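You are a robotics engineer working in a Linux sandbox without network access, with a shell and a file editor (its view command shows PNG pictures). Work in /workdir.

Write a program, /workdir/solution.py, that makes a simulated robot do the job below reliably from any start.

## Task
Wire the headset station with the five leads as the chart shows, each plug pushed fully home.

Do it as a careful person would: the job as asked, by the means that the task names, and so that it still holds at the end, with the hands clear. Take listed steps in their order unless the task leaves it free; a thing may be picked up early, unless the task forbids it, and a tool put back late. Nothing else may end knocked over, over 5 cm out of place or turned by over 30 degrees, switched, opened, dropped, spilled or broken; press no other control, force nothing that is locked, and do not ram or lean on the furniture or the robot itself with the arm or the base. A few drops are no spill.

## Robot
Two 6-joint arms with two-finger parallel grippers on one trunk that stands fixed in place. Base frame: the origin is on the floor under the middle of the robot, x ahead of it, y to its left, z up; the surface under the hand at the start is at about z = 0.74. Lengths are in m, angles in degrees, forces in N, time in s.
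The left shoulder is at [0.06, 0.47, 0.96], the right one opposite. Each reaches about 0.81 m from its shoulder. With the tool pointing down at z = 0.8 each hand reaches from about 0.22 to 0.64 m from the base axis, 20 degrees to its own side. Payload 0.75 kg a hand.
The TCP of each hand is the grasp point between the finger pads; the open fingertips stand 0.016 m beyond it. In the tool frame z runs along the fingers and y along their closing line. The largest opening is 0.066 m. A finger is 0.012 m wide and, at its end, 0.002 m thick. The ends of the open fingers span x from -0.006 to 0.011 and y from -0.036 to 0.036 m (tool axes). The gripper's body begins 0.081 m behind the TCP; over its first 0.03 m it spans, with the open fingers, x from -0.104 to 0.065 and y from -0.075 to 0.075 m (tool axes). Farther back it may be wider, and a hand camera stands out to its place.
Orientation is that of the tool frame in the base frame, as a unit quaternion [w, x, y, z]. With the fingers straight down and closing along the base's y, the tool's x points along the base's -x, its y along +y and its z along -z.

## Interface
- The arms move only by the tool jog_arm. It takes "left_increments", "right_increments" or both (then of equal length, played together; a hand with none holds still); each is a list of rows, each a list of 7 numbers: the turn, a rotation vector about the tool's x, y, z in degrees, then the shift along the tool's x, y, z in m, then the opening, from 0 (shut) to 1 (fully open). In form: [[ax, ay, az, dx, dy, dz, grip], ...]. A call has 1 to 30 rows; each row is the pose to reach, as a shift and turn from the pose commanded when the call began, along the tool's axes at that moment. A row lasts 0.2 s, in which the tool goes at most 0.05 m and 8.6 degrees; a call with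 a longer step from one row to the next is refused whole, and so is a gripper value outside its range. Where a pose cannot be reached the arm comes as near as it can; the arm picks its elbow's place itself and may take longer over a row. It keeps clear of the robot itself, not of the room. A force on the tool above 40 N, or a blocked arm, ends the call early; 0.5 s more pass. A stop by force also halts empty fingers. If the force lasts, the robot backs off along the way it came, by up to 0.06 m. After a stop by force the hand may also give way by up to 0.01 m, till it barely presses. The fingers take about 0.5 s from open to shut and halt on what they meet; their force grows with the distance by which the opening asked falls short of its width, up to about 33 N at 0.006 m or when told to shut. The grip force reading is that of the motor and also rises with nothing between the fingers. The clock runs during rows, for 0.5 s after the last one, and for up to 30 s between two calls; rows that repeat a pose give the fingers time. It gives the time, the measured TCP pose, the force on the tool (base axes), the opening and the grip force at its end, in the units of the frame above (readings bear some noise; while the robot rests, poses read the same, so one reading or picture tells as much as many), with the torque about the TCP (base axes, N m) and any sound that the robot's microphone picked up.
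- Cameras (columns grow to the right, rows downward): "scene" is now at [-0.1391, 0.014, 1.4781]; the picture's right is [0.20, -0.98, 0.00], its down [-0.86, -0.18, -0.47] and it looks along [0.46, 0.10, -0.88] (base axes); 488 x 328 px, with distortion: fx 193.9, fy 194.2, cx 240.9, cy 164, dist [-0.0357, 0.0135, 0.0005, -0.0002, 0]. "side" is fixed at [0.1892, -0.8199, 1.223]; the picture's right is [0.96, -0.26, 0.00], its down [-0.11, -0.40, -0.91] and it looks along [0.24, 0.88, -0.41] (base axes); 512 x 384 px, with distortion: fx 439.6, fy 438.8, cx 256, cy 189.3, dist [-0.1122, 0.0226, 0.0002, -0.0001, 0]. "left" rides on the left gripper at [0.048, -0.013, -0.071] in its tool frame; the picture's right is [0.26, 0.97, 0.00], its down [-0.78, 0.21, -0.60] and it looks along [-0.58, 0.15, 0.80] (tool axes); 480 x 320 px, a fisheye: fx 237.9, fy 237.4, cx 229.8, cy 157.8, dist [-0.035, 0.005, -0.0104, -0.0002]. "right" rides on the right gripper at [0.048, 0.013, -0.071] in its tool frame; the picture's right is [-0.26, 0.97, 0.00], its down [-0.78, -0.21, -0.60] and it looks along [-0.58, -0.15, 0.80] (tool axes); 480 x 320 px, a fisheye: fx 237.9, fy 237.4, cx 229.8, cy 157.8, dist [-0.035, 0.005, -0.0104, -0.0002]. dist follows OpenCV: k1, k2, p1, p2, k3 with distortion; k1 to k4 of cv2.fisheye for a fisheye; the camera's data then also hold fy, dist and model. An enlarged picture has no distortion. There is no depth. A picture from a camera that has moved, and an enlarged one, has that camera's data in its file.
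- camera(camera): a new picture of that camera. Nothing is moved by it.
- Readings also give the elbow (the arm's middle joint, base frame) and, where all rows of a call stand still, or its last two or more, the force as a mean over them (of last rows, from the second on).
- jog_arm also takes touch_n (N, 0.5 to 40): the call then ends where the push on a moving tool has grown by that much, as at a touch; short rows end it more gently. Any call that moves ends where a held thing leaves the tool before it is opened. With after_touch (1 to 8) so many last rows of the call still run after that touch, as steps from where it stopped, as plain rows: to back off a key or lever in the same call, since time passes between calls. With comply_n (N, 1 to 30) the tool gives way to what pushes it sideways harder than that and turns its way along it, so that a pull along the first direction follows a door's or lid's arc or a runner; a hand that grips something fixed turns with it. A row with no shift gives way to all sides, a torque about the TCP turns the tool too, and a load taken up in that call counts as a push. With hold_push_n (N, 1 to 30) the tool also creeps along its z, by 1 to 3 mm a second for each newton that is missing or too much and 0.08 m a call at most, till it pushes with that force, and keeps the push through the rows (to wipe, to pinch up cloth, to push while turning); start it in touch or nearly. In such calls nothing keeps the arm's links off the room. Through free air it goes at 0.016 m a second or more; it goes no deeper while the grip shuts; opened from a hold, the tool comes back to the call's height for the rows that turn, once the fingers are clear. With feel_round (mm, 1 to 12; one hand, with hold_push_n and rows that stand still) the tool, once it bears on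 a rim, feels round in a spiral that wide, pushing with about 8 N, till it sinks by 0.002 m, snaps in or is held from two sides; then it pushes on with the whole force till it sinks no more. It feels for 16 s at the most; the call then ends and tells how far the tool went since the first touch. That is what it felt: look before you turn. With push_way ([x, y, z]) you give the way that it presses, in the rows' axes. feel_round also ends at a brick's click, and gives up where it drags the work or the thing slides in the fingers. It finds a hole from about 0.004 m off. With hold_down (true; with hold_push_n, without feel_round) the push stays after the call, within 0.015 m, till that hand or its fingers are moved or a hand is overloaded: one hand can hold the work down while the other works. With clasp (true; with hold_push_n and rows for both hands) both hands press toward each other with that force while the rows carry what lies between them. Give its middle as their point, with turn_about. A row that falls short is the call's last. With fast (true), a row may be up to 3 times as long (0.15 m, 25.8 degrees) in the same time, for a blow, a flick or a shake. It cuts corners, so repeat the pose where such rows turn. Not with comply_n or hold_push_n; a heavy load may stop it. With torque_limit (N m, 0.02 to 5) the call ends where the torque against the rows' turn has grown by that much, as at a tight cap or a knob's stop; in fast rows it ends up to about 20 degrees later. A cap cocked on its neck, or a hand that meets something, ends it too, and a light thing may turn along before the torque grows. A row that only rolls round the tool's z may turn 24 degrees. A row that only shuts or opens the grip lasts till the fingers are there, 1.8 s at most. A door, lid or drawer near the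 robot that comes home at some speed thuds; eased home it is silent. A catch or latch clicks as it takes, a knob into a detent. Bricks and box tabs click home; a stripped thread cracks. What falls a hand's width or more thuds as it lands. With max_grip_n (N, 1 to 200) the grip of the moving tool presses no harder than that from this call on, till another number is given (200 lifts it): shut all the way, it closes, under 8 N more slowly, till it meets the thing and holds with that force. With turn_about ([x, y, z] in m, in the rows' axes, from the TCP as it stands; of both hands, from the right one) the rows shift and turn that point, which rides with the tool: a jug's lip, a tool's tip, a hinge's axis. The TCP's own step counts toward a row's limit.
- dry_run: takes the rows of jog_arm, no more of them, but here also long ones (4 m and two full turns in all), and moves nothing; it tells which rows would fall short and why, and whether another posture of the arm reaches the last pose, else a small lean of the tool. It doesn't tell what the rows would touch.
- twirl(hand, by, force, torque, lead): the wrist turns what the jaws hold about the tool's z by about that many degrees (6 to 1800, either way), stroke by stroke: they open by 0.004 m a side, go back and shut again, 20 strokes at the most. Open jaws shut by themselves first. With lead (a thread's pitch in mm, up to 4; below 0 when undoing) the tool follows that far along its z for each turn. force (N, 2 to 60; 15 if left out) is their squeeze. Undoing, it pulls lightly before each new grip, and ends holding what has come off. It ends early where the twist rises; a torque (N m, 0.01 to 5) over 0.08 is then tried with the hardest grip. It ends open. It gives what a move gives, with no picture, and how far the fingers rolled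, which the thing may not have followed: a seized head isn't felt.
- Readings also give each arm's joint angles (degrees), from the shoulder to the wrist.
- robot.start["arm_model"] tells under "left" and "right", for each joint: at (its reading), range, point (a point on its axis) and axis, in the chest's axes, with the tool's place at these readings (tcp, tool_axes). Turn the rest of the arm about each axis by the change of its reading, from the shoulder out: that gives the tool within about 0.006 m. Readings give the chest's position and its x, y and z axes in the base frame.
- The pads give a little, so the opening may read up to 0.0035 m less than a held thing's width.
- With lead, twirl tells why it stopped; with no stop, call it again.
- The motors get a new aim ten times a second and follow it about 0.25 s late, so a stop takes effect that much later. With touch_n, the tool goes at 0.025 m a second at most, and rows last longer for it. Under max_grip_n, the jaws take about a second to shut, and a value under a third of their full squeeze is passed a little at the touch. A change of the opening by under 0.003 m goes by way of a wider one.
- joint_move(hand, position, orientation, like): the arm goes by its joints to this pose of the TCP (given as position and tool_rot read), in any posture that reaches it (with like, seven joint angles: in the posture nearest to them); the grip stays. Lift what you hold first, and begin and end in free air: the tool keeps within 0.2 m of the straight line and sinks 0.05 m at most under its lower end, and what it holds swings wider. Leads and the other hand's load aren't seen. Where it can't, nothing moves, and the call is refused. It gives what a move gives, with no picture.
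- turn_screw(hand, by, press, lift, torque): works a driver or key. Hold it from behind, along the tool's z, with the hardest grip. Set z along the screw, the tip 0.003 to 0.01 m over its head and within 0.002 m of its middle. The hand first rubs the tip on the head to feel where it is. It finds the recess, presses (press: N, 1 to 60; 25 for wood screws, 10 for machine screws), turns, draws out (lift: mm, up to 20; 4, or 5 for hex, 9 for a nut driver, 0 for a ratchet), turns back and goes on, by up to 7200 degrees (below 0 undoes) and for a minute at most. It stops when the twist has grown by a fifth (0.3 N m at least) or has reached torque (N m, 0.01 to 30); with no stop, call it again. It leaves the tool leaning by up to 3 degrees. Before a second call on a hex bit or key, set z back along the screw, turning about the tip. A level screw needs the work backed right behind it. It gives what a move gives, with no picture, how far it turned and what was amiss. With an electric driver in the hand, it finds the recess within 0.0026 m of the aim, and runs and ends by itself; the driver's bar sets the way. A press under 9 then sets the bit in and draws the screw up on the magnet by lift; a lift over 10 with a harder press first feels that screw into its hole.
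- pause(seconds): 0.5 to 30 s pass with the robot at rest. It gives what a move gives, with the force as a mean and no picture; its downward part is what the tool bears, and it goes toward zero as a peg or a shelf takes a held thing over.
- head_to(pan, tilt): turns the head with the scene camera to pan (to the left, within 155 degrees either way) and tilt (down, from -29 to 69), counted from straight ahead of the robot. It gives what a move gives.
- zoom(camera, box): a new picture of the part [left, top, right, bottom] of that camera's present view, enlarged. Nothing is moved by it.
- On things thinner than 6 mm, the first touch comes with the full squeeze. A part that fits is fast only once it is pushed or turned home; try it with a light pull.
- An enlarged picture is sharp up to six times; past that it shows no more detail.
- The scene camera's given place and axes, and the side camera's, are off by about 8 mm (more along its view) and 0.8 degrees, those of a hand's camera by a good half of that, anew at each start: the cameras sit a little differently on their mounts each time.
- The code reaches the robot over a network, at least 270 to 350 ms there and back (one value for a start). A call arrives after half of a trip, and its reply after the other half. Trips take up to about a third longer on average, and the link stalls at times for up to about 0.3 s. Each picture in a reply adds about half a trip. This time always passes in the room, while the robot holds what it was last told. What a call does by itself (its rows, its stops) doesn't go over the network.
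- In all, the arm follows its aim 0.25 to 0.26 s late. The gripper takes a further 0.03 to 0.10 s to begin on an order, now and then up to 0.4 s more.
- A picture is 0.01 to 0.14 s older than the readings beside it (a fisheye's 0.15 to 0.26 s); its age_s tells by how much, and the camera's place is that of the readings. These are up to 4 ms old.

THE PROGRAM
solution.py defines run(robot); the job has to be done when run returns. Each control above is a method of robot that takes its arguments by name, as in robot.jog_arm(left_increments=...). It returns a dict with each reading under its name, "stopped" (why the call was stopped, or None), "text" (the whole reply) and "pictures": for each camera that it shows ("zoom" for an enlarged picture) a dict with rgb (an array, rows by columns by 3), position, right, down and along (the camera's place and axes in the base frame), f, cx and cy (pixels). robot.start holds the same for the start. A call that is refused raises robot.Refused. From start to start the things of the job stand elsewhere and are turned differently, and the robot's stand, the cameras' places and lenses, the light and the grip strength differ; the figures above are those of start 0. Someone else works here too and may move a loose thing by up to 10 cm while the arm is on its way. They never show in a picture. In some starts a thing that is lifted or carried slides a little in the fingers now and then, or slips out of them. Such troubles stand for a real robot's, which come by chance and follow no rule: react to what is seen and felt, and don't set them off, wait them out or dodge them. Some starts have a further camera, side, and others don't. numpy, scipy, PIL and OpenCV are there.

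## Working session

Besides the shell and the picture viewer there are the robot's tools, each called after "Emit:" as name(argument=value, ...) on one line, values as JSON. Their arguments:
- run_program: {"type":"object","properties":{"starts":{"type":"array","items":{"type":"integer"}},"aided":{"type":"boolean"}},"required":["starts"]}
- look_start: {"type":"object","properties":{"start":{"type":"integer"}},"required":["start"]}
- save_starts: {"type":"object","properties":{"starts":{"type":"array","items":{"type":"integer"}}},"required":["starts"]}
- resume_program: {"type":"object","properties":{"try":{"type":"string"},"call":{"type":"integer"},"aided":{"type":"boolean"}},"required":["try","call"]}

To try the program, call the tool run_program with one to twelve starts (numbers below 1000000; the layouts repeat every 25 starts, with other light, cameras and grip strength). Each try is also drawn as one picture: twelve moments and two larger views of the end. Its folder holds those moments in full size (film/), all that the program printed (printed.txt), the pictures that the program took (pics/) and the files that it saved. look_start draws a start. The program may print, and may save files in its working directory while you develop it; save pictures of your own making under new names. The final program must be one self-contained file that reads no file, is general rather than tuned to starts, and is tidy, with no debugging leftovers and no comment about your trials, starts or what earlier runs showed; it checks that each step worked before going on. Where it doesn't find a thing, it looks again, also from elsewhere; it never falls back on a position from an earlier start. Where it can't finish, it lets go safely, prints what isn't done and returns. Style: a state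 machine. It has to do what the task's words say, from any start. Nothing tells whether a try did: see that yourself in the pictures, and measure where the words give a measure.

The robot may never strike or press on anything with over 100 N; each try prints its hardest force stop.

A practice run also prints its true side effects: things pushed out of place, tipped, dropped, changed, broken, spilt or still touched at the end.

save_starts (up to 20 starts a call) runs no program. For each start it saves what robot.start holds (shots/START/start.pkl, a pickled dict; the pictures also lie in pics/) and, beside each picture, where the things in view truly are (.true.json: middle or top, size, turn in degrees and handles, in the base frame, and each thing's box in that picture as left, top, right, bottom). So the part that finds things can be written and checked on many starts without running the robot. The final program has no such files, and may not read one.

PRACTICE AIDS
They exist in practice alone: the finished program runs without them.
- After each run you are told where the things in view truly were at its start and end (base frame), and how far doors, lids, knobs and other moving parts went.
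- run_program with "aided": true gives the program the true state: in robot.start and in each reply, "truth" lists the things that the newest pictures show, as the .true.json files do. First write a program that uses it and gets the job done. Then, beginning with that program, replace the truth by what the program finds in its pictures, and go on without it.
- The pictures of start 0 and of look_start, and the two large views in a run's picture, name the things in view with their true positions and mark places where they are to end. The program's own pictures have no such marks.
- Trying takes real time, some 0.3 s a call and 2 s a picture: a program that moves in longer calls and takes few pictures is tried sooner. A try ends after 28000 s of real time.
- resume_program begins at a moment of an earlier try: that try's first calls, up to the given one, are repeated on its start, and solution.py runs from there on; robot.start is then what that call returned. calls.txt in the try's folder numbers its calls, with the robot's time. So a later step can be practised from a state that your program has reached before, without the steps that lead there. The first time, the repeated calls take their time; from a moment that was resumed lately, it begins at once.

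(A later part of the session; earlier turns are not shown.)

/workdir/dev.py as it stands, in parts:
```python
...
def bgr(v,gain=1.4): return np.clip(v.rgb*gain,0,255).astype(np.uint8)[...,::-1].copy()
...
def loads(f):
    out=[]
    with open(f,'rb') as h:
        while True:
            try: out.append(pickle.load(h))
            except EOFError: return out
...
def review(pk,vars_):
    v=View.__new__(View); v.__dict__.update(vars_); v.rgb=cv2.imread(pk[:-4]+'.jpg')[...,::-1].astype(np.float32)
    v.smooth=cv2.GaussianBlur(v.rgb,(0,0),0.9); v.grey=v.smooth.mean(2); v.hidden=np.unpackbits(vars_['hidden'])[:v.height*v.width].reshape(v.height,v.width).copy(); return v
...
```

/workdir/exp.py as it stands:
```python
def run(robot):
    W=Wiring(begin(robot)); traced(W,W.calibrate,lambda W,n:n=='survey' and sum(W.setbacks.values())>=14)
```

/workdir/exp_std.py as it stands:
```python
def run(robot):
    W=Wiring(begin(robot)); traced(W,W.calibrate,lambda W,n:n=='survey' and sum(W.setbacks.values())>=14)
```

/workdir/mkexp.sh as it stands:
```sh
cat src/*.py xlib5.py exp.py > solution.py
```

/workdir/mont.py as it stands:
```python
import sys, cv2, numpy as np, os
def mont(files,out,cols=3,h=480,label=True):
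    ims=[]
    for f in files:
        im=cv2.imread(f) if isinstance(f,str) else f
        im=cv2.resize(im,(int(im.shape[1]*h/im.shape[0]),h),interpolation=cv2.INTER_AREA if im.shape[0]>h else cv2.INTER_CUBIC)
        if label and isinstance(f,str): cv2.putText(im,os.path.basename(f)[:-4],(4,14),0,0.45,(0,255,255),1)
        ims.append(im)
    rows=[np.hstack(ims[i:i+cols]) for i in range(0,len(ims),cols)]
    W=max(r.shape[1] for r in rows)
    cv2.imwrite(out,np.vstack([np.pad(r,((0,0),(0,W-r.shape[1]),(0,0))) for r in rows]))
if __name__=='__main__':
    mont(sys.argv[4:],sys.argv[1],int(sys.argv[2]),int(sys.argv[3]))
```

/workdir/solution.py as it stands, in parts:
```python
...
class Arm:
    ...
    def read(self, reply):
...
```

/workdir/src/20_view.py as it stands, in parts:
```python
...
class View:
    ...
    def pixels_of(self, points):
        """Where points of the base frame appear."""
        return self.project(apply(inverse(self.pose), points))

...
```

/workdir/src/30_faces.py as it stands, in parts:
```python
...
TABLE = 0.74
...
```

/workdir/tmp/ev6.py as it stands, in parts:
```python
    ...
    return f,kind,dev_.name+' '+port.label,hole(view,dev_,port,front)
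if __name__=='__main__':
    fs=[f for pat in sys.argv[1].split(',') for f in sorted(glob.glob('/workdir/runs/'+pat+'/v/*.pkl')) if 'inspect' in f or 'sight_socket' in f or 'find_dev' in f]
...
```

View /workdir/tmp/m.png

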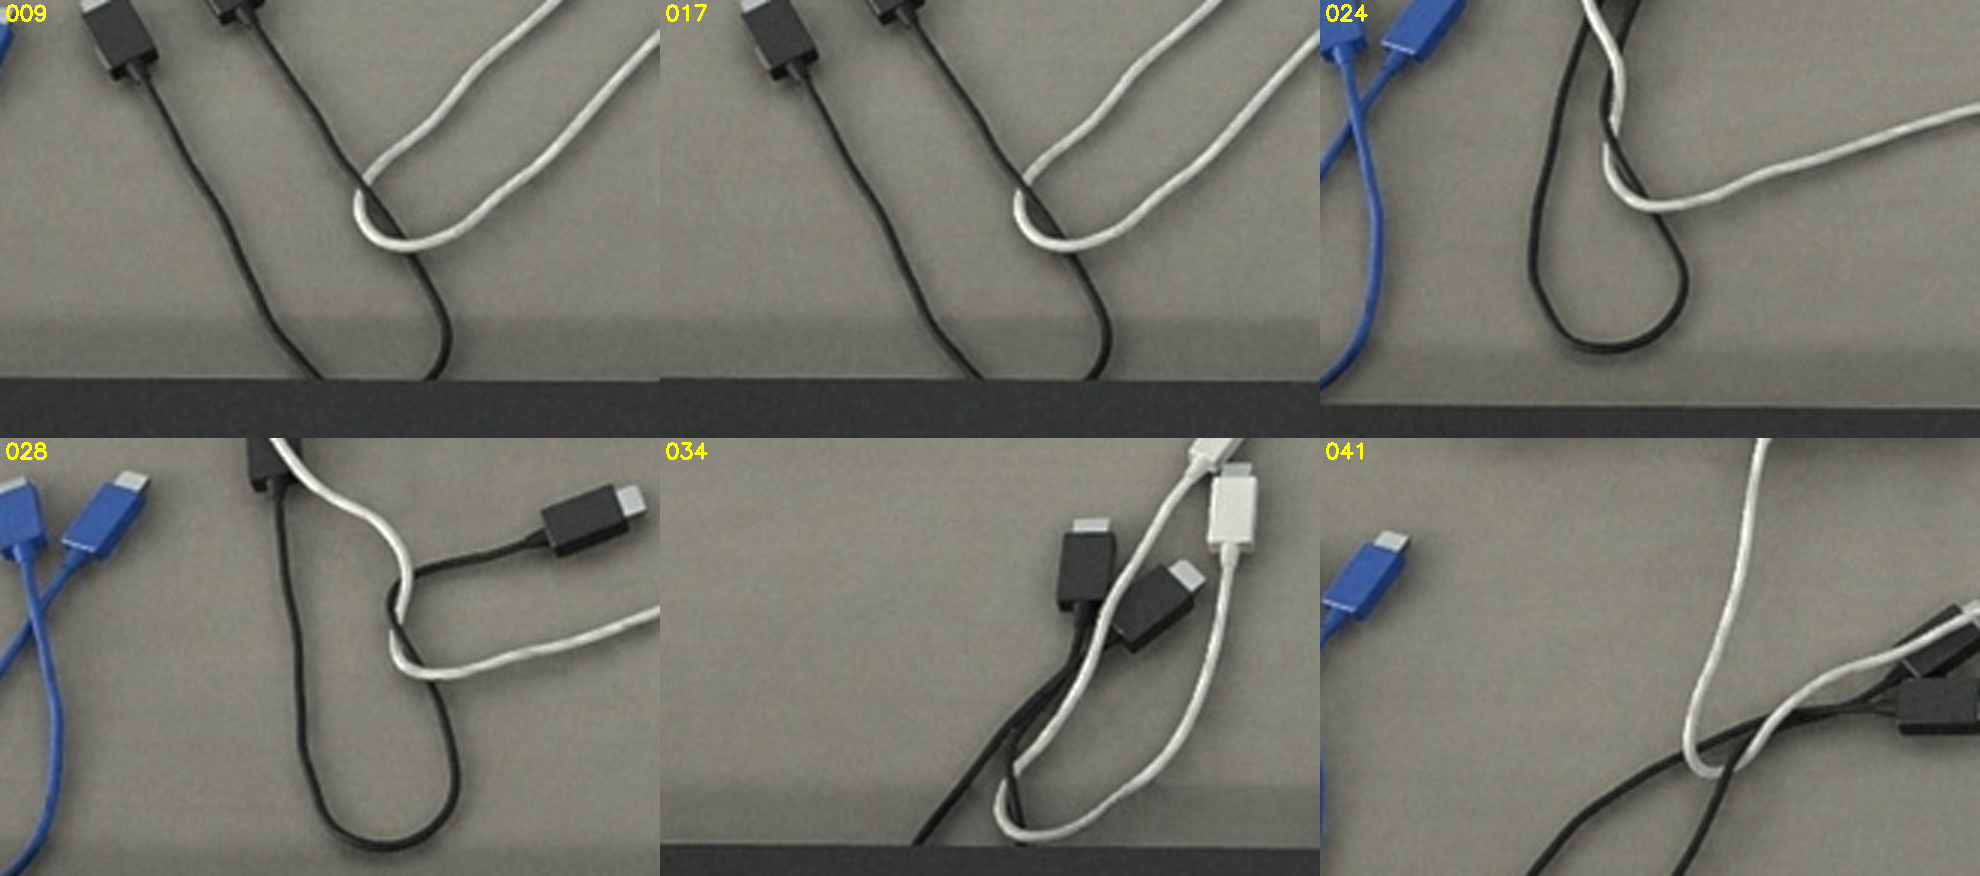

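```bash
cd /workdir; cp exp_std.py exp.py; sh mkexp.sh; python3 -c "import ast;ast.parse(open('solution.py').read())"
```

```text
(no output)
```

Emit:
run_program(starts=[23,48,24,0,2,4,7,73], aided=true)

```text
start 23: the program ran to its end; ended at 1583 s after 592 calls; force stops 0; side effects: none; picture: runs/027_start23/film.png
truly, at the start (base frame, m): white lead middle [0.329, 0.082, 0.744]; white plug middle [0.418, 0.038, 0.744], turned -130.0 degrees; white plug middle [0.395, -0.003, 0.745], turned -132.0 degrees; red lead middle [0.3, -0.281, 0.743]; red plug middle [0.376, -0.209, 0.746], turned -60.0 degrees; red plug middle [0.4, -0.251, 0.746], turned -60.0 degrees; black lead middle [0.282, 0.159, 0.743]; black plug middle [0.365, 0.244, 0.745], turned -56.0 degrees; black plug middle [0.392, 0.204, 0.746], turned -55.0 degrees; blue lead middle [0.26, 0.344, 0.743]; blue plug middle [0.365, 0.348, 0.745], turned -101.0 degrees; blue plug middle [0.355, 0.301, 0.745], turned -101.0 degrees; yellow lead middle [0.339, -0.168, 0.743]; yellow plug middle [0.406, -0.087, 0.746], turned -53.0 degrees; yellow plug middle [0.435, -0.125, 0.746], turned -52.0 degrees; wiring chart middle [0.734, -0.001, 0.873], turned -87.0 degrees
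truly, at the end (base frame, m): white lead middle [0.454, 0.298, 0.755]; white plug middle [0.469, 0.402, 0.768], turned 99.0 degrees; white plug middle [0.469, 0.291, 0.768], turned 91.0 degrees; red lead middle [0.378, 0.19, 0.759]; red plug middle [0.47, 0.14, 0.769], turned -91.0 degrees; red plug middle [0.469, 0.239, 0.769], turned -89.0 degrees; black lead middle [0.446, 0.075, 0.754]; black plug middle [0.468, -0.108, 0.768], turned -95.0 degrees; black plug middle [0.462, 0.281, 0.75], turned 13.0 degrees; blue lead middle [0.378, -0.01, 0.756]; blue plug middle [0.468, -0.058, 0.769], turned -90.0 degrees; blue plug middle [0.468, 0.039, 0.768], turned -87.0 degrees; yellow lead middle [0.373, -0.221, 0.755]; yellow plug middle [0.472, -0.162, 0.768], turned -90.0 degrees; yellow plug middle [0.472, -0.28, 0.768], turned -90.0 degrees; wiring chart middle [0.734, -0.001, 0.873], turned -87.0 degrees
white lead, charger INPUT: the plug has come out of its socket
white lead, charger INPUT: no plug to be had in the views so far
white lead, charger INPUT: the plug is to be drawn out by its lead
white lead, power supply USB: the plug has come out of its socket
black lead, link unit VIDEO: no such plug where it seemed to lie
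black lead, link unit VIDEO: no such plug where it seemed to lie
black lead, link unit VIDEO: no such plug where it seemed to lie
black lead, link unit VIDEO: the plug is to be drawn out by its lead
black lead, link unit VIDEO: no such plug where it seemed to lie
black lead, link unit VIDEO: no such plug where it seemed to lie
black lead, link unit VIDEO: no such plug where it seemed to lie
black lead, link unit VIDEO: the plug is to be drawn out by its lead
black lead, link unit VIDEO: no such plug where it seemed to lie
black lead, link unit VIDEO: no such plug where it seemed to lie

start 48: the program ran to its end; ended at 1493 s after 569 calls; force stops 1, the hardest at 40 N; side effects: none; picture: runs/027_start48/film.png
truly, at the start (base frame, m): white lead middle [0.329, 0.082, 0.744]; white plug middle [0.418, 0.038, 0.744], turned -130.0 degrees; white plug middle [0.395, -0.003, 0.745], turned -132.0 degrees; red lead middle [0.3, -0.281, 0.743]; red plug middle [0.376, -0.209, 0.746], turned -60.0 degrees; red plug middle [0.4, -0.251, 0.746], turned -60.0 degrees; black lead middle [0.282, 0.159, 0.743]; black plug middle [0.365, 0.244, 0.745], turned -56.0 degrees; black plug middle [0.392, 0.204, 0.746], turned -55.0 degrees; blue lead middle [0.26, 0.344, 0.743]; blue plug middle [0.365, 0.348, 0.745], turned -101.0 degrees; blue plug middle [0.355, 0.301, 0.745], turned -101.0 degrees; yellow lead middle [0.339, -0.168, 0.743]; yellow plug middle [0.406, -0.087, 0.746], turned -53.0 degrees; yellow plug middle [0.435, -0.125, 0.746], turned -52.0 degrees; wiring chart middle [0.734, -0.001, 0.873], turned -87.0 degrees
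truly, at the end (base frame, m): white lead middle [0.373, 0.332, 0.758]; white plug middle [0.469, 0.403, 0.767], turned -85.0 degrees; white plug middle [0.468, 0.291, 0.768], turned -89.0 degrees; red lead middle [0.37, 0.19, 0.757]; red plug middle [0.47, 0.239, 0.768], turned -90.0 degrees; red plug middle [0.47, 0.14, 0.769], turned -92.0 degrees; black lead middle [0.315, 0.167, 0.752]; black plug middle [0.468, 0.091, 0.769], turned 87.0 degrees; black plug middle [0.239, 0.306, 0.754], turned 155.0 degrees; blue lead middle [0.377, -0.002, 0.757]; blue plug middle [0.469, -0.058, 0.769], turned -90.0 degrees; blue plug middle [0.469, 0.04, 0.769], turned -90.0 degrees; yellow lead middle [0.374, -0.222, 0.756]; yellow plug middle [0.473, -0.162, 0.769], turned -90.0 degrees; yellow plug middle [0.473, -0.28, 0.768], turned -90.0 degrees; wiring chart middle [0.734, -0.001, 0.873], turned -87.0 degrees
white lead, charger INPUT: the plug has come out of its socket
black lead, mini computer VIDEO: the fingers have not shut on the plug alone
black lead, mini computer VIDEO: the fingers don't get down beside the plug
black lead, mini computer VIDEO: the fingers don't get down beside the plug
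black lead, link unit VIDEO: the plug is no longer to be seen
black lead, link unit VIDEO: the plug is no longer to be seen
black lead, mini computer VIDEO: no such plug where it seemed to lie
black lead, mini computer VIDEO: the plug is to be drawn out by its lead
black lead, mini computer VIDEO: no such plug where it seemed to lie
black lead, mini computer VIDEO: the plug is to be drawn out by its lead
black lead, mini computer VIDEO: no plug to be had in the views so far
black lead, mini computer VIDEO: no such plug where it seemed to lie
black lead, mini computer VIDEO: no such plug where it seemed to lie
black lead, mini computer VIDEO: the plug is to be drawn out by its lead

start 24: the program ran to its end; ended at 1217 s after 471 calls; force stops 0; side effects: none; picture: runs/027_start24/film.png
truly, at the start (base frame, m): white lead middle [0.312, 0.041, 0.743]; white plug middle [0.414, 0.029, 0.745], turned -110.0 degrees; white plug middle [0.4, -0.018, 0.745], turned -112.0 degrees; red lead middle [0.279, -0.199, 0.743]; red plug middle [0.383, -0.183, 0.746], turned -95.0 degrees; red plug middle [0.379, -0.231, 0.746], turned -95.0 degrees; black lead middle [0.356, 0.108, 0.744]; black plug middle [0.451, 0.18, 0.745], turned -64.0 degrees; black plug middle [0.472, 0.137, 0.745], turned -66.0 degrees; blue lead middle [0.287, 0.369, 0.743]; blue plug middle [0.391, 0.351, 0.745], turned -113.0 degrees; blue plug middle [0.372, 0.307, 0.745], turned -113.0 degrees; yellow lead middle [0.333, -0.119, 0.743]; yellow plug middle [0.432, -0.086, 0.746], turned -85.0 degrees; yellow plug middle [0.437, -0.133, 0.746], turned -85.0 degrees; wiring chart middle [0.739, -0.016, 0.873], turned -88.0 degrees
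truly, at the end (base frame, m): white lead middle [0.373, 0.28, 0.757]; white plug middle [0.469, 0.353, 0.768], turned -84.0 degrees; white plug middle [0.469, 0.241, 0.768], turned -90.0 degrees; red lead middle [0.37, 0.14, 0.757]; red plug middle [0.47, 0.189, 0.768], turned -90.0 degrees; red plug middle [0.47, 0.09, 0.769], turned -90.0 degrees; black lead middle [0.363, -0.054, 0.753]; black plug middle [0.469, 0.039, 0.768], turned -88.0 degrees; black plug middle [0.469, -0.16, 0.768], turned -91.0 degrees; blue lead middle [0.376, -0.058, 0.756]; blue plug middle [0.468, -0.107, 0.768], turned -92.0 degrees; blue plug middle [0.469, -0.01, 0.768], turned -90.0 degrees; yellow lead middle [0.374, -0.272, 0.755]; yellow plug middle [0.473, -0.212, 0.768], turned -90.0 degrees; yellow plug middle [0.473, -0.33, 0.768], turned -89.0 degrees

start 0: the program ran to its end; ended at 1042 s after 414 calls; force stops 0; side effects: none; picture: runs/027_start0/film.png
truly, at the start (base frame, m): white lead middle [0.326, -0.013, 0.744]; white plug middle [0.42, 0.054, 0.745], turned -63.0 degrees; white plug middle [0.427, -0.052, 0.745], turned -91.0 degrees; red lead middle [0.372, -0.286, 0.743]; red plug middle [0.477, -0.287, 0.746], turned -104.0 degrees; red plug middle [0.465, -0.334, 0.746], turned -104.0 degrees; black lead middle [0.359, 0.052, 0.743]; black plug middle [0.45, 0.112, 0.746], turned -72.0 degrees; black plug middle [0.475, 0.098, 0.746], turned -62.0 degrees; blue lead middle [0.263, 0.228, 0.743]; blue plug middle [0.363, 0.262, 0.745], turned -84.0 degrees; blue plug middle [0.368, 0.215, 0.745], turned -84.0 degrees; yellow lead middle [0.329, -0.111, 0.743]; yellow plug middle [0.432, -0.089, 0.746], turned -91.0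 degrees; yellow plug middle [0.431, -0.137, 0.746], turned -91.0 degrees
truly, at the end (base frame, m): white lead middle [0.421, 0.247, 0.756]; white plug middle [0.518, 0.304, 0.768], turned -88.0 degrees; white plug middle [0.519, 0.191, 0.769], turned -90.0 degrees; red lead middle [0.429, 0.091, 0.758]; red plug middle [0.52, 0.04, 0.769], turned -91.0 degrees; red plug middle [0.52, 0.139, 0.768], turned -90.0 degrees; black lead middle [0.413, -0.109, 0.753]; black plug middle [0.518, -0.01, 0.769], turned -89.0 degrees; black plug middle [0.519, -0.209, 0.768], turned -91.0 degrees; blue lead middle [0.418, -0.109, 0.757]; blue plug middle [0.519, -0.06, 0.769], turned -90.0 degrees; blue plug middle [0.518, -0.158, 0.769], turned -90.0 degrees; yellow lead middle [0.424, -0.322, 0.756]; yellow plug middle [0.523, -0.262, 0.769], turned -89.0 degrees; yellow plug middle [0.523, -0.38, 0.768], turned -90.0 degrees

start 2: the program ran to its end; ended at 1921 s after 706 calls; force stops 0; side effects: st red lead is still touched; picture: runs/027_start2/film.png
truly, at the start (base frame, m): white lead middle [0.322, -0.01, 0.744]; white plug middle [0.423, -0.027, 0.744], turned -112.0 degrees; white plug middle [0.408, -0.073, 0.745], turned -114.0 degrees; red lead middle [0.415, -0.265, 0.744]; red plug middle [0.513, -0.304, 0.746], turned -125.0 degrees; red plug middle [0.486, -0.342, 0.746], turned -127.0 degrees; black lead middle [0.303, 0.06, 0.744]; black plug middle [0.417, 0.104, 0.745], turned -79.0 degrees; black plug middle [0.42, 0.059, 0.745], turned -81.0 degrees; blue lead middle [0.356, 0.176, 0.743]; blue plug middle [0.451, 0.222, 0.745], turned -77.0 degrees; blue plug middle [0.462, 0.175, 0.745], turned -77.0 degrees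; yellow lead middle [0.378, -0.215, 0.744]; yellow plug middle [0.458, -0.148, 0.746], turned -63.0 degrees; yellow plug middle [0.481, -0.19, 0.747], turned -65.0 degrees; wiring chart middle [0.793, -0.081, 0.873], turned -86.0 degrees
truly, at the end (base frame, m): white lead middle [0.415, 0.212, 0.76]; white plug middle [0.453, 0.235, 0.753], turned -64.0 degrees; white plug middle [0.519, 0.142, 0.768], turned -92.0 degrees; red lead middle [0.443, 0.125, 0.775]; red plug middle [0.518, -0.009, 0.768], turned 86.0 degrees; red plug middle [0.489, 0.195, 0.751], turned -71.0 degrees; black lead middle [0.4, 0.24, 0.755]; black plug middle [0.425, 0.125, 0.748], turned -162.0 degrees; black plug middle [0.453, 0.2, 0.749], turned 40.0 degrees; blue lead middle [0.419, -0.157, 0.755]; blue plug middle [0.518, -0.11, 0.768], turned -90.0 degrees; blue plug middle [0.519, -0.208, 0.768], turned -91.0 degrees; yellow lead middle [0.429, -0.344, 0.756]; yellow plug middle [0.522, -0.311, 0.768], turned -93.0 degrees; yellow plug middle [0.521, -0.428, 0.768], turned -95.0 degrees; cable tie box middle [0.81, 0.34, 0.77], turned -84.0 degrees
blue lead, link unit USB: the fingers don't get down beside the plug
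white lead, charger INPUT: the plug has swivelled in the fingers
white lead, power supply USB: the plug has swivelled in the fingers
white lead, charger INPUT: the fingers don't get down beside the plug
black lead, mini computer VIDEO: the plug is no longer to be seen
black lead, mini computer VIDEO: no such plug where it seemed to lie
black lead, link unit VIDEO: the plug can't be reached
white lead, charger INPUT: the plug has come out of its socket
white lead, charger INPUT: no plug to be had in the views so far
white lead, charger INPUT: the fingers don't get down beside the plug
black lead, link unit VIDEO: the fingers have not shut on the plug alone
black lead, link unit VIDEO: the fingers have not shut on the plug alone
white lead, charger INPUT: the plug has swivelled in the fingers
white lead, charger INPUT: no plug to be had in the views so far
white lead, charger INPUT: the plug has swivelled in the fingers

start 4: the program ran to its end; ended at 1696 s after 646 calls; force stops 0; side effects: none; picture: runs/027_start4/film.png
truly, at the start (base frame, m): white lead middle [0.349, -0.076, 0.742]; white plug middle [0.446, -0.071, 0.744], turned -91.0 degrees; white plug middle [0.449, -0.119, 0.745], turned -91.0 degrees; red lead middle [0.348, -0.361, 0.743]; red plug middle [0.421, -0.286, 0.746], turned -57.0 degrees; red plug middle [0.447, -0.326, 0.746], turned -57.0 degrees; black lead middle [0.28, 0.17, 0.743]; black plug middle [0.398, 0.154, 0.745], turned -110.0 degrees; black plug middle [0.382, 0.108, 0.745], turned -110.0 degrees; blue lead middle [0.286, 0.298, 0.743]; blue plug middle [0.384, 0.337, 0.745], turned -82.0 degrees; blue plug middle [0.391, 0.289, 0.745], turned -82.0 degrees; yellow lead middle [0.28, -0.192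, 0.743]; yellow plug middle [0.355, -0.119, 0.746], turned -59.0 degrees; yellow plug middle [0.38, -0.16, 0.746], turned -59.0 degrees; wiring chart middle [0.758, -0.103, 0.873], turned -87.0 degrees
truly, at the end (base frame, m): white lead middle [0.375, 0.302, 0.767]; white plug middle [0.469, 0.355, 0.768], turned -90.0 degrees; white plug middle [0.469, 0.241, 0.769], turned -91.0 degrees; red lead middle [0.37, 0.142, 0.755]; red plug middle [0.47, 0.189, 0.769], turned -90.0 degrees; red plug middle [0.47, 0.091, 0.767], turned -93.0 degrees; black lead middle [0.362, -0.064, 0.753]; black plug middle [0.469, 0.039, 0.768], turned -88.0 degrees; black plug middle [0.468, -0.159, 0.768], turned -94.0 degrees; blue lead middle [0.39, -0.088, 0.762]; blue plug middle [0.469, -0.01, 0.768], turned -90.0 degrees; blue plug middle [0.468, -0.106, 0.769], turned -95.0 degrees; yellow lead middle [0.373, -0.273, 0.755]; yellow plug middle [0.472, -0.212, 0.768], turned -88.0 degrees; yellow plug middle [0.472, -0.331, 0.768], turned -88.0 degrees
white lead, power supply USB: the fingers don't get down beside the plug
white lead, power supply USB: the plug doesn't go in
white lead, power supply USB: the plug doesn't go in
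black lead, link unit VIDEO: the plug has swivelled in the fingers
blue lead, mini computer USB: the plug is no longer to be seen
blue lead, mini computer USB: the plug is no longer to be seen

start 7: the program ran to its end; ended at 1481 s after 568 calls; force stops 0; side effects: none; picture: runs/027_start7/film.png
truly, at the start (base frame, m): white lead middle [0.403, -0.004, 0.743]; white plug middle [0.499, -0.035, 0.744], turned -121.0 degrees; white plug middle [0.48, -0.079, 0.745], turned -123.0 degrees; red lead middle [0.409, -0.367, 0.743]; red plug middle [0.496, -0.307, 0.746], turned -69.0 degrees; red plug middle [0.513, -0.352, 0.746], turned -69.0 degrees; black lead middle [0.375, 0.101, 0.743]; black plug middle [0.491, 0.123, 0.745], turned -87.0 degrees; black plug middle [0.493, 0.081, 0.745], turned -91.0 degrees; blue lead middle [0.397, 0.226, 0.743]; blue plug middle [0.484, 0.286, 0.745], turned -68.0 degrees; blue plug middle [0.502, 0.241, 0.745], turned -68.0 degrees; yellow lead middle [0.369, -0.202, 0.743]; yellow plug middle [0.472, -0.185, 0.746], turned -94.0 degrees; yellow plug middle [0.469, -0.233, 0.746], turned -94.0 degrees
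truly, at the end (base frame, m): white lead middle [0.423, 0.187, 0.755]; white plug middle [0.519, 0.256, 0.767], turned -91.0 degrees; white plug middle [0.518, 0.142, 0.769], turned -92.0 degrees; red lead middle [0.428, 0.04, 0.757]; red plug middle [0.52, -0.011, 0.768], turned -88.0 degrees; red plug middle [0.519, 0.089, 0.768], turned -89.0 degrees; black lead middle [0.429, -0.157, 0.758]; black plug middle [0.518, -0.258, 0.769], turned -95.0 degrees; black plug middle [0.519, -0.06, 0.769], turned -90.0 degrees; blue lead middle [0.419, -0.153, 0.754]; blue plug middle [0.518, -0.11, 0.767], turned -91.0 degrees; blue plug middle [0.519, -0.207, 0.768], turned -92.0 degrees; yellow lead middle [0.423, -0.371, 0.756]; yellow plug middle [0.522, -0.312, 0.769], turned -90.0 degrees; yellow plug middle [0.522, -0.43, 0.768], turned -90.0 degrees
white lead, power supply USB: the plug doesn't go in
red lead, link unit DC: the plug is no longer to be seen
red lead, link unit DC: the plug is no longer to be seen

start 73: the program ran to its end; ended at 1664 s after 648 calls; force stops 0; side effects: none; picture: runs/027_start73/film.png
truly, at the start (base frame, m): white lead middle [0.329, 0.082, 0.744]; white plug middle [0.418, 0.038, 0.744], turned -130.0 degrees; white plug middle [0.395, -0.003, 0.745], turned -132.0 degrees; red lead middle [0.3, -0.281, 0.743]; red plug middle [0.376, -0.209, 0.746], turned -60.0 degrees; red plug middle [0.4, -0.251, 0.746], turned -60.0 degrees; black lead middle [0.282, 0.159, 0.743]; black plug middle [0.365, 0.244, 0.745], turned -56.0 degrees; black plug middle [0.392, 0.204, 0.746], turned -55.0 degrees; blue lead middle [0.26, 0.344, 0.743]; blue plug middle [0.365, 0.348, 0.745], turned -101.0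 degrees; blue plug middle [0.355, 0.301, 0.745], turned -101.0 degrees; yellow lead middle [0.339, -0.168, 0.743]; yellow plug middle [0.406, -0.087, 0.746], turned -53.0 degrees; yellow plug middle [0.435, -0.125, 0.746], turned -52.0 degrees; wiring chart middle [0.734, -0.001, 0.873], turned -87.0 degrees
truly, at the end (base frame, m): white lead middle [0.396, 0.316, 0.76]; white plug middle [0.469, 0.406, 0.768], turned -92.0 degrees; white plug middle [0.469, 0.291, 0.769], turned 90.0 degrees; red lead middle [0.378, 0.191, 0.759]; red plug middle [0.47, 0.14, 0.769], turned -93.0 degrees; red plug middle [0.47, 0.239, 0.769], turned -90.0 degrees; black lead middle [0.409, 0.244, 0.751]; black plug middle [0.494, 0.181, 0.745], turned -112.0 degrees; black plug middle [0.462, 0.15, 0.747], turned -133.0 degrees; blue lead middle [0.378, -0.008, 0.756]; blue plug middle [0.468, -0.058, 0.768], turned -91.0 degrees; blue plug middle [0.468, 0.039, 0.769], turned -89.0 degrees; yellow lead middle [0.374, -0.22, 0.755]; yellow plug middle [0.473, -0.162, 0.768], turned -90.0 degrees; yellow plug middle [0.472, -0.28, 0.768], turned -90.0 degrees; wiring chart middle [0.734, -0.001, 0.873], turned -87.0 degrees
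black lead, mini computer VIDEO: the fingers don't get down beside the plug
black lead, mini computer VIDEO: the fingers have not shut on the plug alone
white lead, charger INPUT: the plug has come out of its socket
white lead, power supply USB: the plug has come out of its socket
black lead, mini computer VIDEO: no such plug where it seemed to lie
black lead, mini computer VIDEO: no such plug where it seemed to lie
black lead, mini computer VIDEO: no such plug where it seemed to lie
black lead, mini computer VIDEO: the plug is to be drawn out by its lead
white lead, power supply USB: the plug is not fully home
black lead, link unit VIDEO: the plug has come out of its socket
black lead, link unit VIDEO: the plug can't be reached
black lead, link unit VIDEO: the plug can't be reached
black lead, link unit VIDEO: the plug can't be reached
black lead, mini computer VIDEO: no such plug where it seemed to lie
```

```bash
cd /workdir; cat > tmp/top.py <<'EOF'
# top-down mosaic of a survey pair
import sys; sys.path.insert(0,'/workdir'); sys.path.insert(0,'/workdir/tmp')
from dev import *
def surveys(run):
    fs=sorted(glob.glob(f'/workdir/runs/{run}/v/*_s_survey.pkl')); return list(zip(fs[::2],fs[1::2]))
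def top(pair,k=1000,xr=(0.2,0.56),yr=(-0.5,0.55)):
    xs=np.arange(xr[1],xr[0],-1/k); ys=np.arange(yr[1],yr[0],-1/k); P=np.stack([*np.meshgrid(xs,ys,indexing='ij'),np.full((len(xs),len(ys)),TABLE+0.003)],-1)
    out=np.zeros(P.shape,np.uint8); best=np.full(P.shape[:2],1e9)
    for f in pair:
        v=review(f,loads(f)[0][1]); px=v.pixels_of(P); d=np.abs(px[...,0]-v.width/2)
        im=cv2.remap(bgr(v,1.3),px[...,0].astype(np.float32),px[...,1].astype(np.float32),cv2.INTER_CUBIC); m=d<best; out[m]=im[m]; best[m]=d[m]
    return out
def grid(ims,cols,name='/workdir/tmp/m.png'):
    while len(ims)%cols: ims.append(0*ims[0])
    cv2.imwrite(name,np.vstack([np.hstack(ims[i:i+cols]) for i in range(0,len(ims),cols)]))
def label(im,t): cv2.putText(im,t,(4,16),0,0.6,(0,255,255),2); return im
if __name__=='__main__':
    if sys.argv[1]=='first':
        ims=[]
        for n in map(int,sys.argv[2:]):
            run=sorted(glob.glob(f'/workdir/runs/02[13567]_start{n}'))[-1].split('/')[-1]
            ims.append(label(top(surveys(run)[0],760,yr=(-0.4,0.47)),str(n)))
        grid(ims,3)
    else:
        S=surveys(sys.argv[1]); a,b=map(int,sys.argv[2:4]); yr=tuple(map(float,sys.argv[4:6])) or (-0.45,0.55); k=490/(yr[1]-yr[0])
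        grid([label(top(p,k,yr=yr),p[0].split('/')[-1][:3]) for p in S[a:b]],4)
EOF
python3 tmp/top.py first 0 1 2 3 4 5 6 7 8 9 10 11 12 13 14
```

```text
(no output)
```

View /workdir/tmp/m.png

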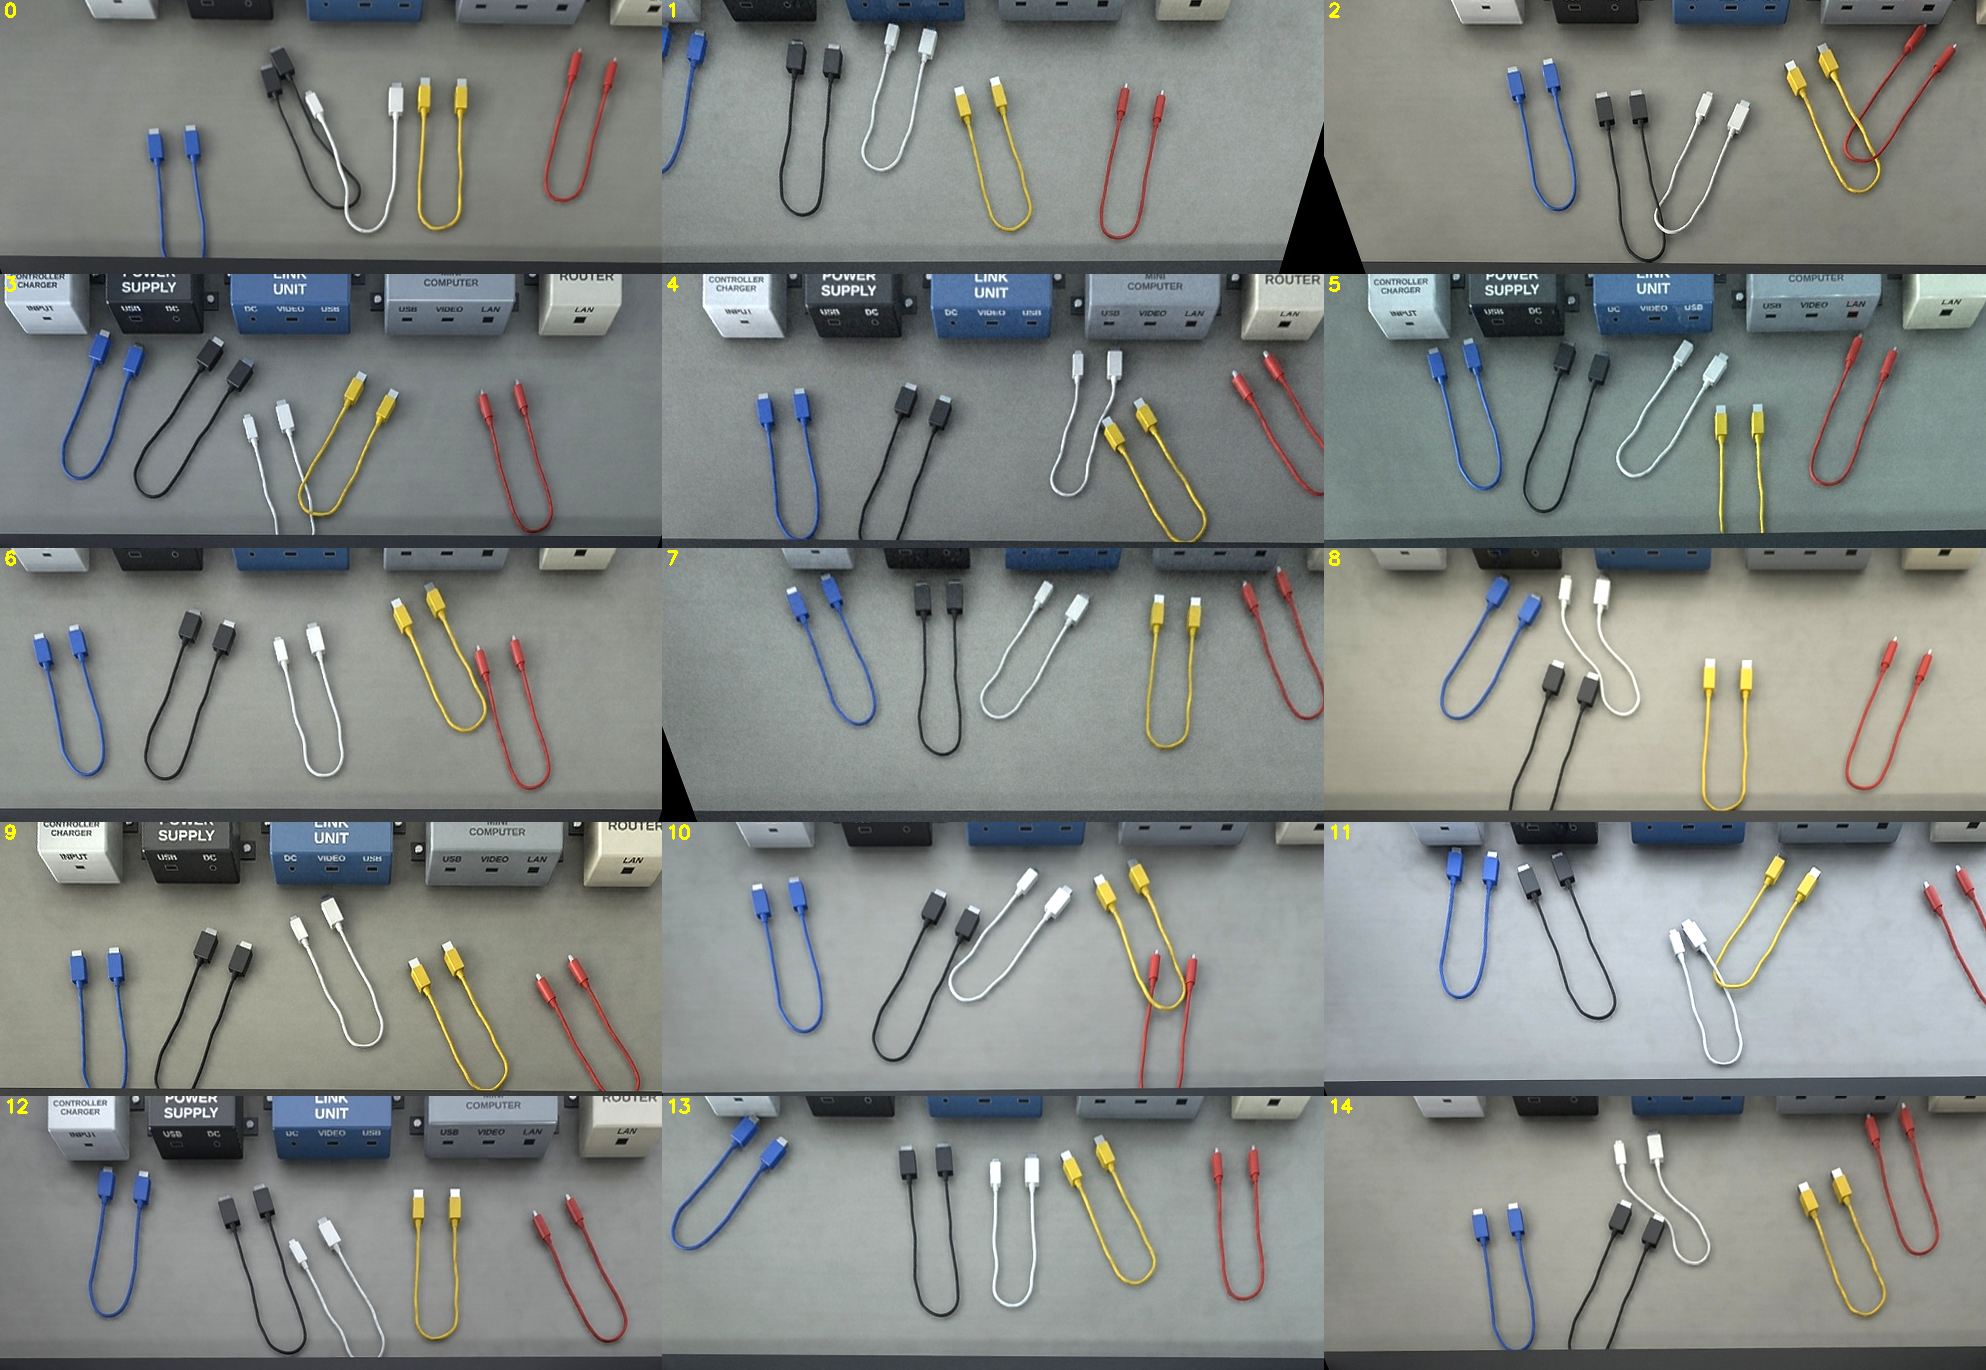

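```bash
cd /workdir && python3 tmp/top.py first 15 16 17 18 19 20 21 22 24 && cp tmp/m.png tmp/m2.png && python3 - <<'EOF'
import sys; sys.path.insert(0,'/workdir/tmp')
from top import *
ims=[]
for run,x,y in (('027_start0',0.31,0.02),('027_start2',0.29,0.03),('027_start2',0.37,-0.23),('021_start3',0.27,0.06),('025_start10',0.33,-0.19),('025_start11',0.36,0.0),('026_start22',0.33,0.03),('027_start24',0.32,0.06)):
    ims.append(label(top(surveys(run)[0],3000,(x-0.07,x+0.07),(y-0.07,y+0.07))[:419,:419].copy(),run))
grid(ims,4)
EOF
```

```text
(no output)
```

View /workdir/tmp/m2.png

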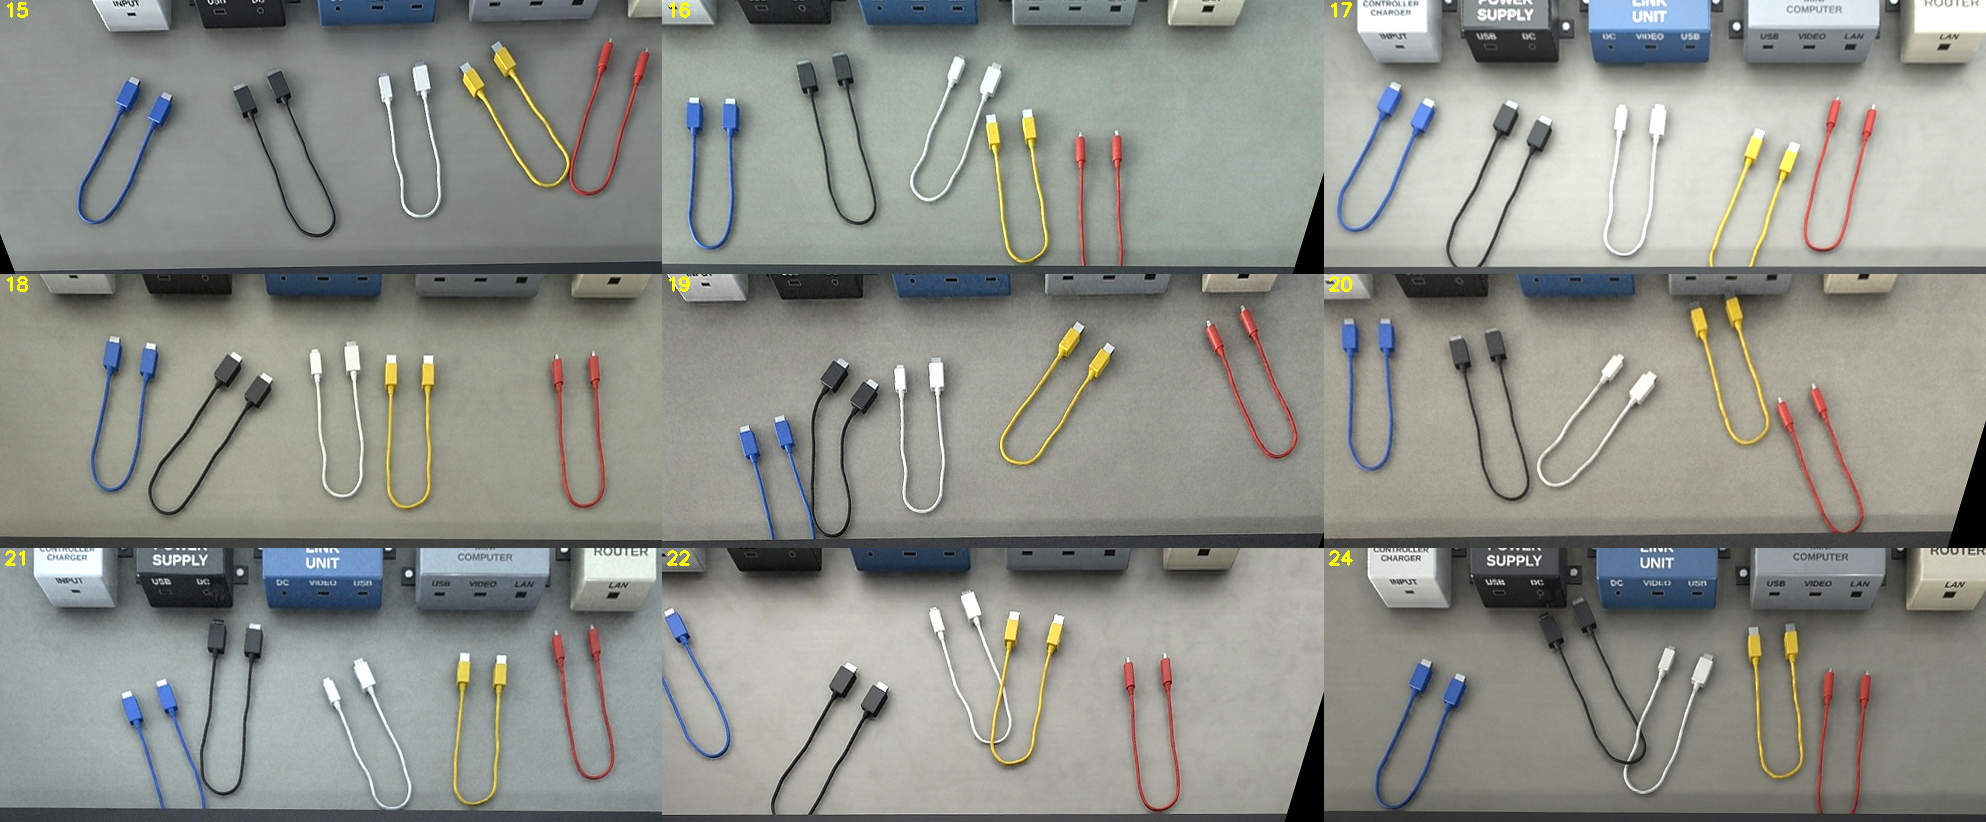

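View /workdir/tmp/m.png

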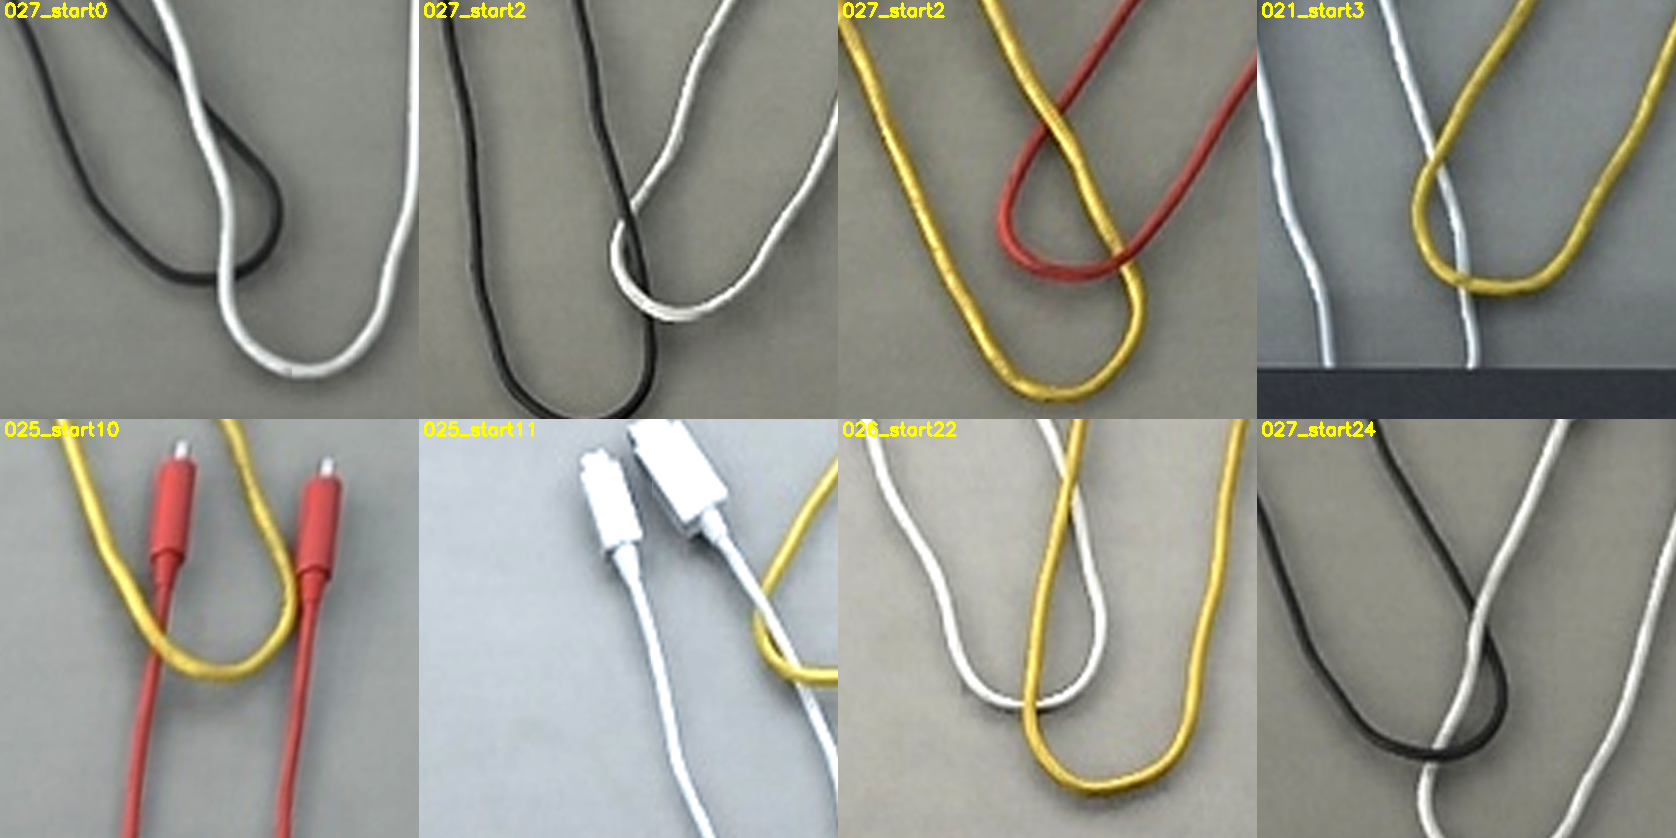

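```bash
cd /workdir; python3 tmp/top.py 027_start24 0 8 -0.25 0.55; cp tmp/m.png tmp/a.png; python3 tmp/top.py 025_start11 0 8 -0.45 0.35; cp tmp/m.png tmp/b.png; python3 tmp/top.py 027_start2 0 12 -0.5 0.45; python3 -c "
import cv2,numpy as np
ims=[cv2.imread('tmp/%s.png'%k) for k in 'abm']; w=min(i.shape[1] for i in ims); cv2.imwrite('tmp/m.png',np.vstack([i[:,:w] for i in ims]))"
```

```text
(no output)
```

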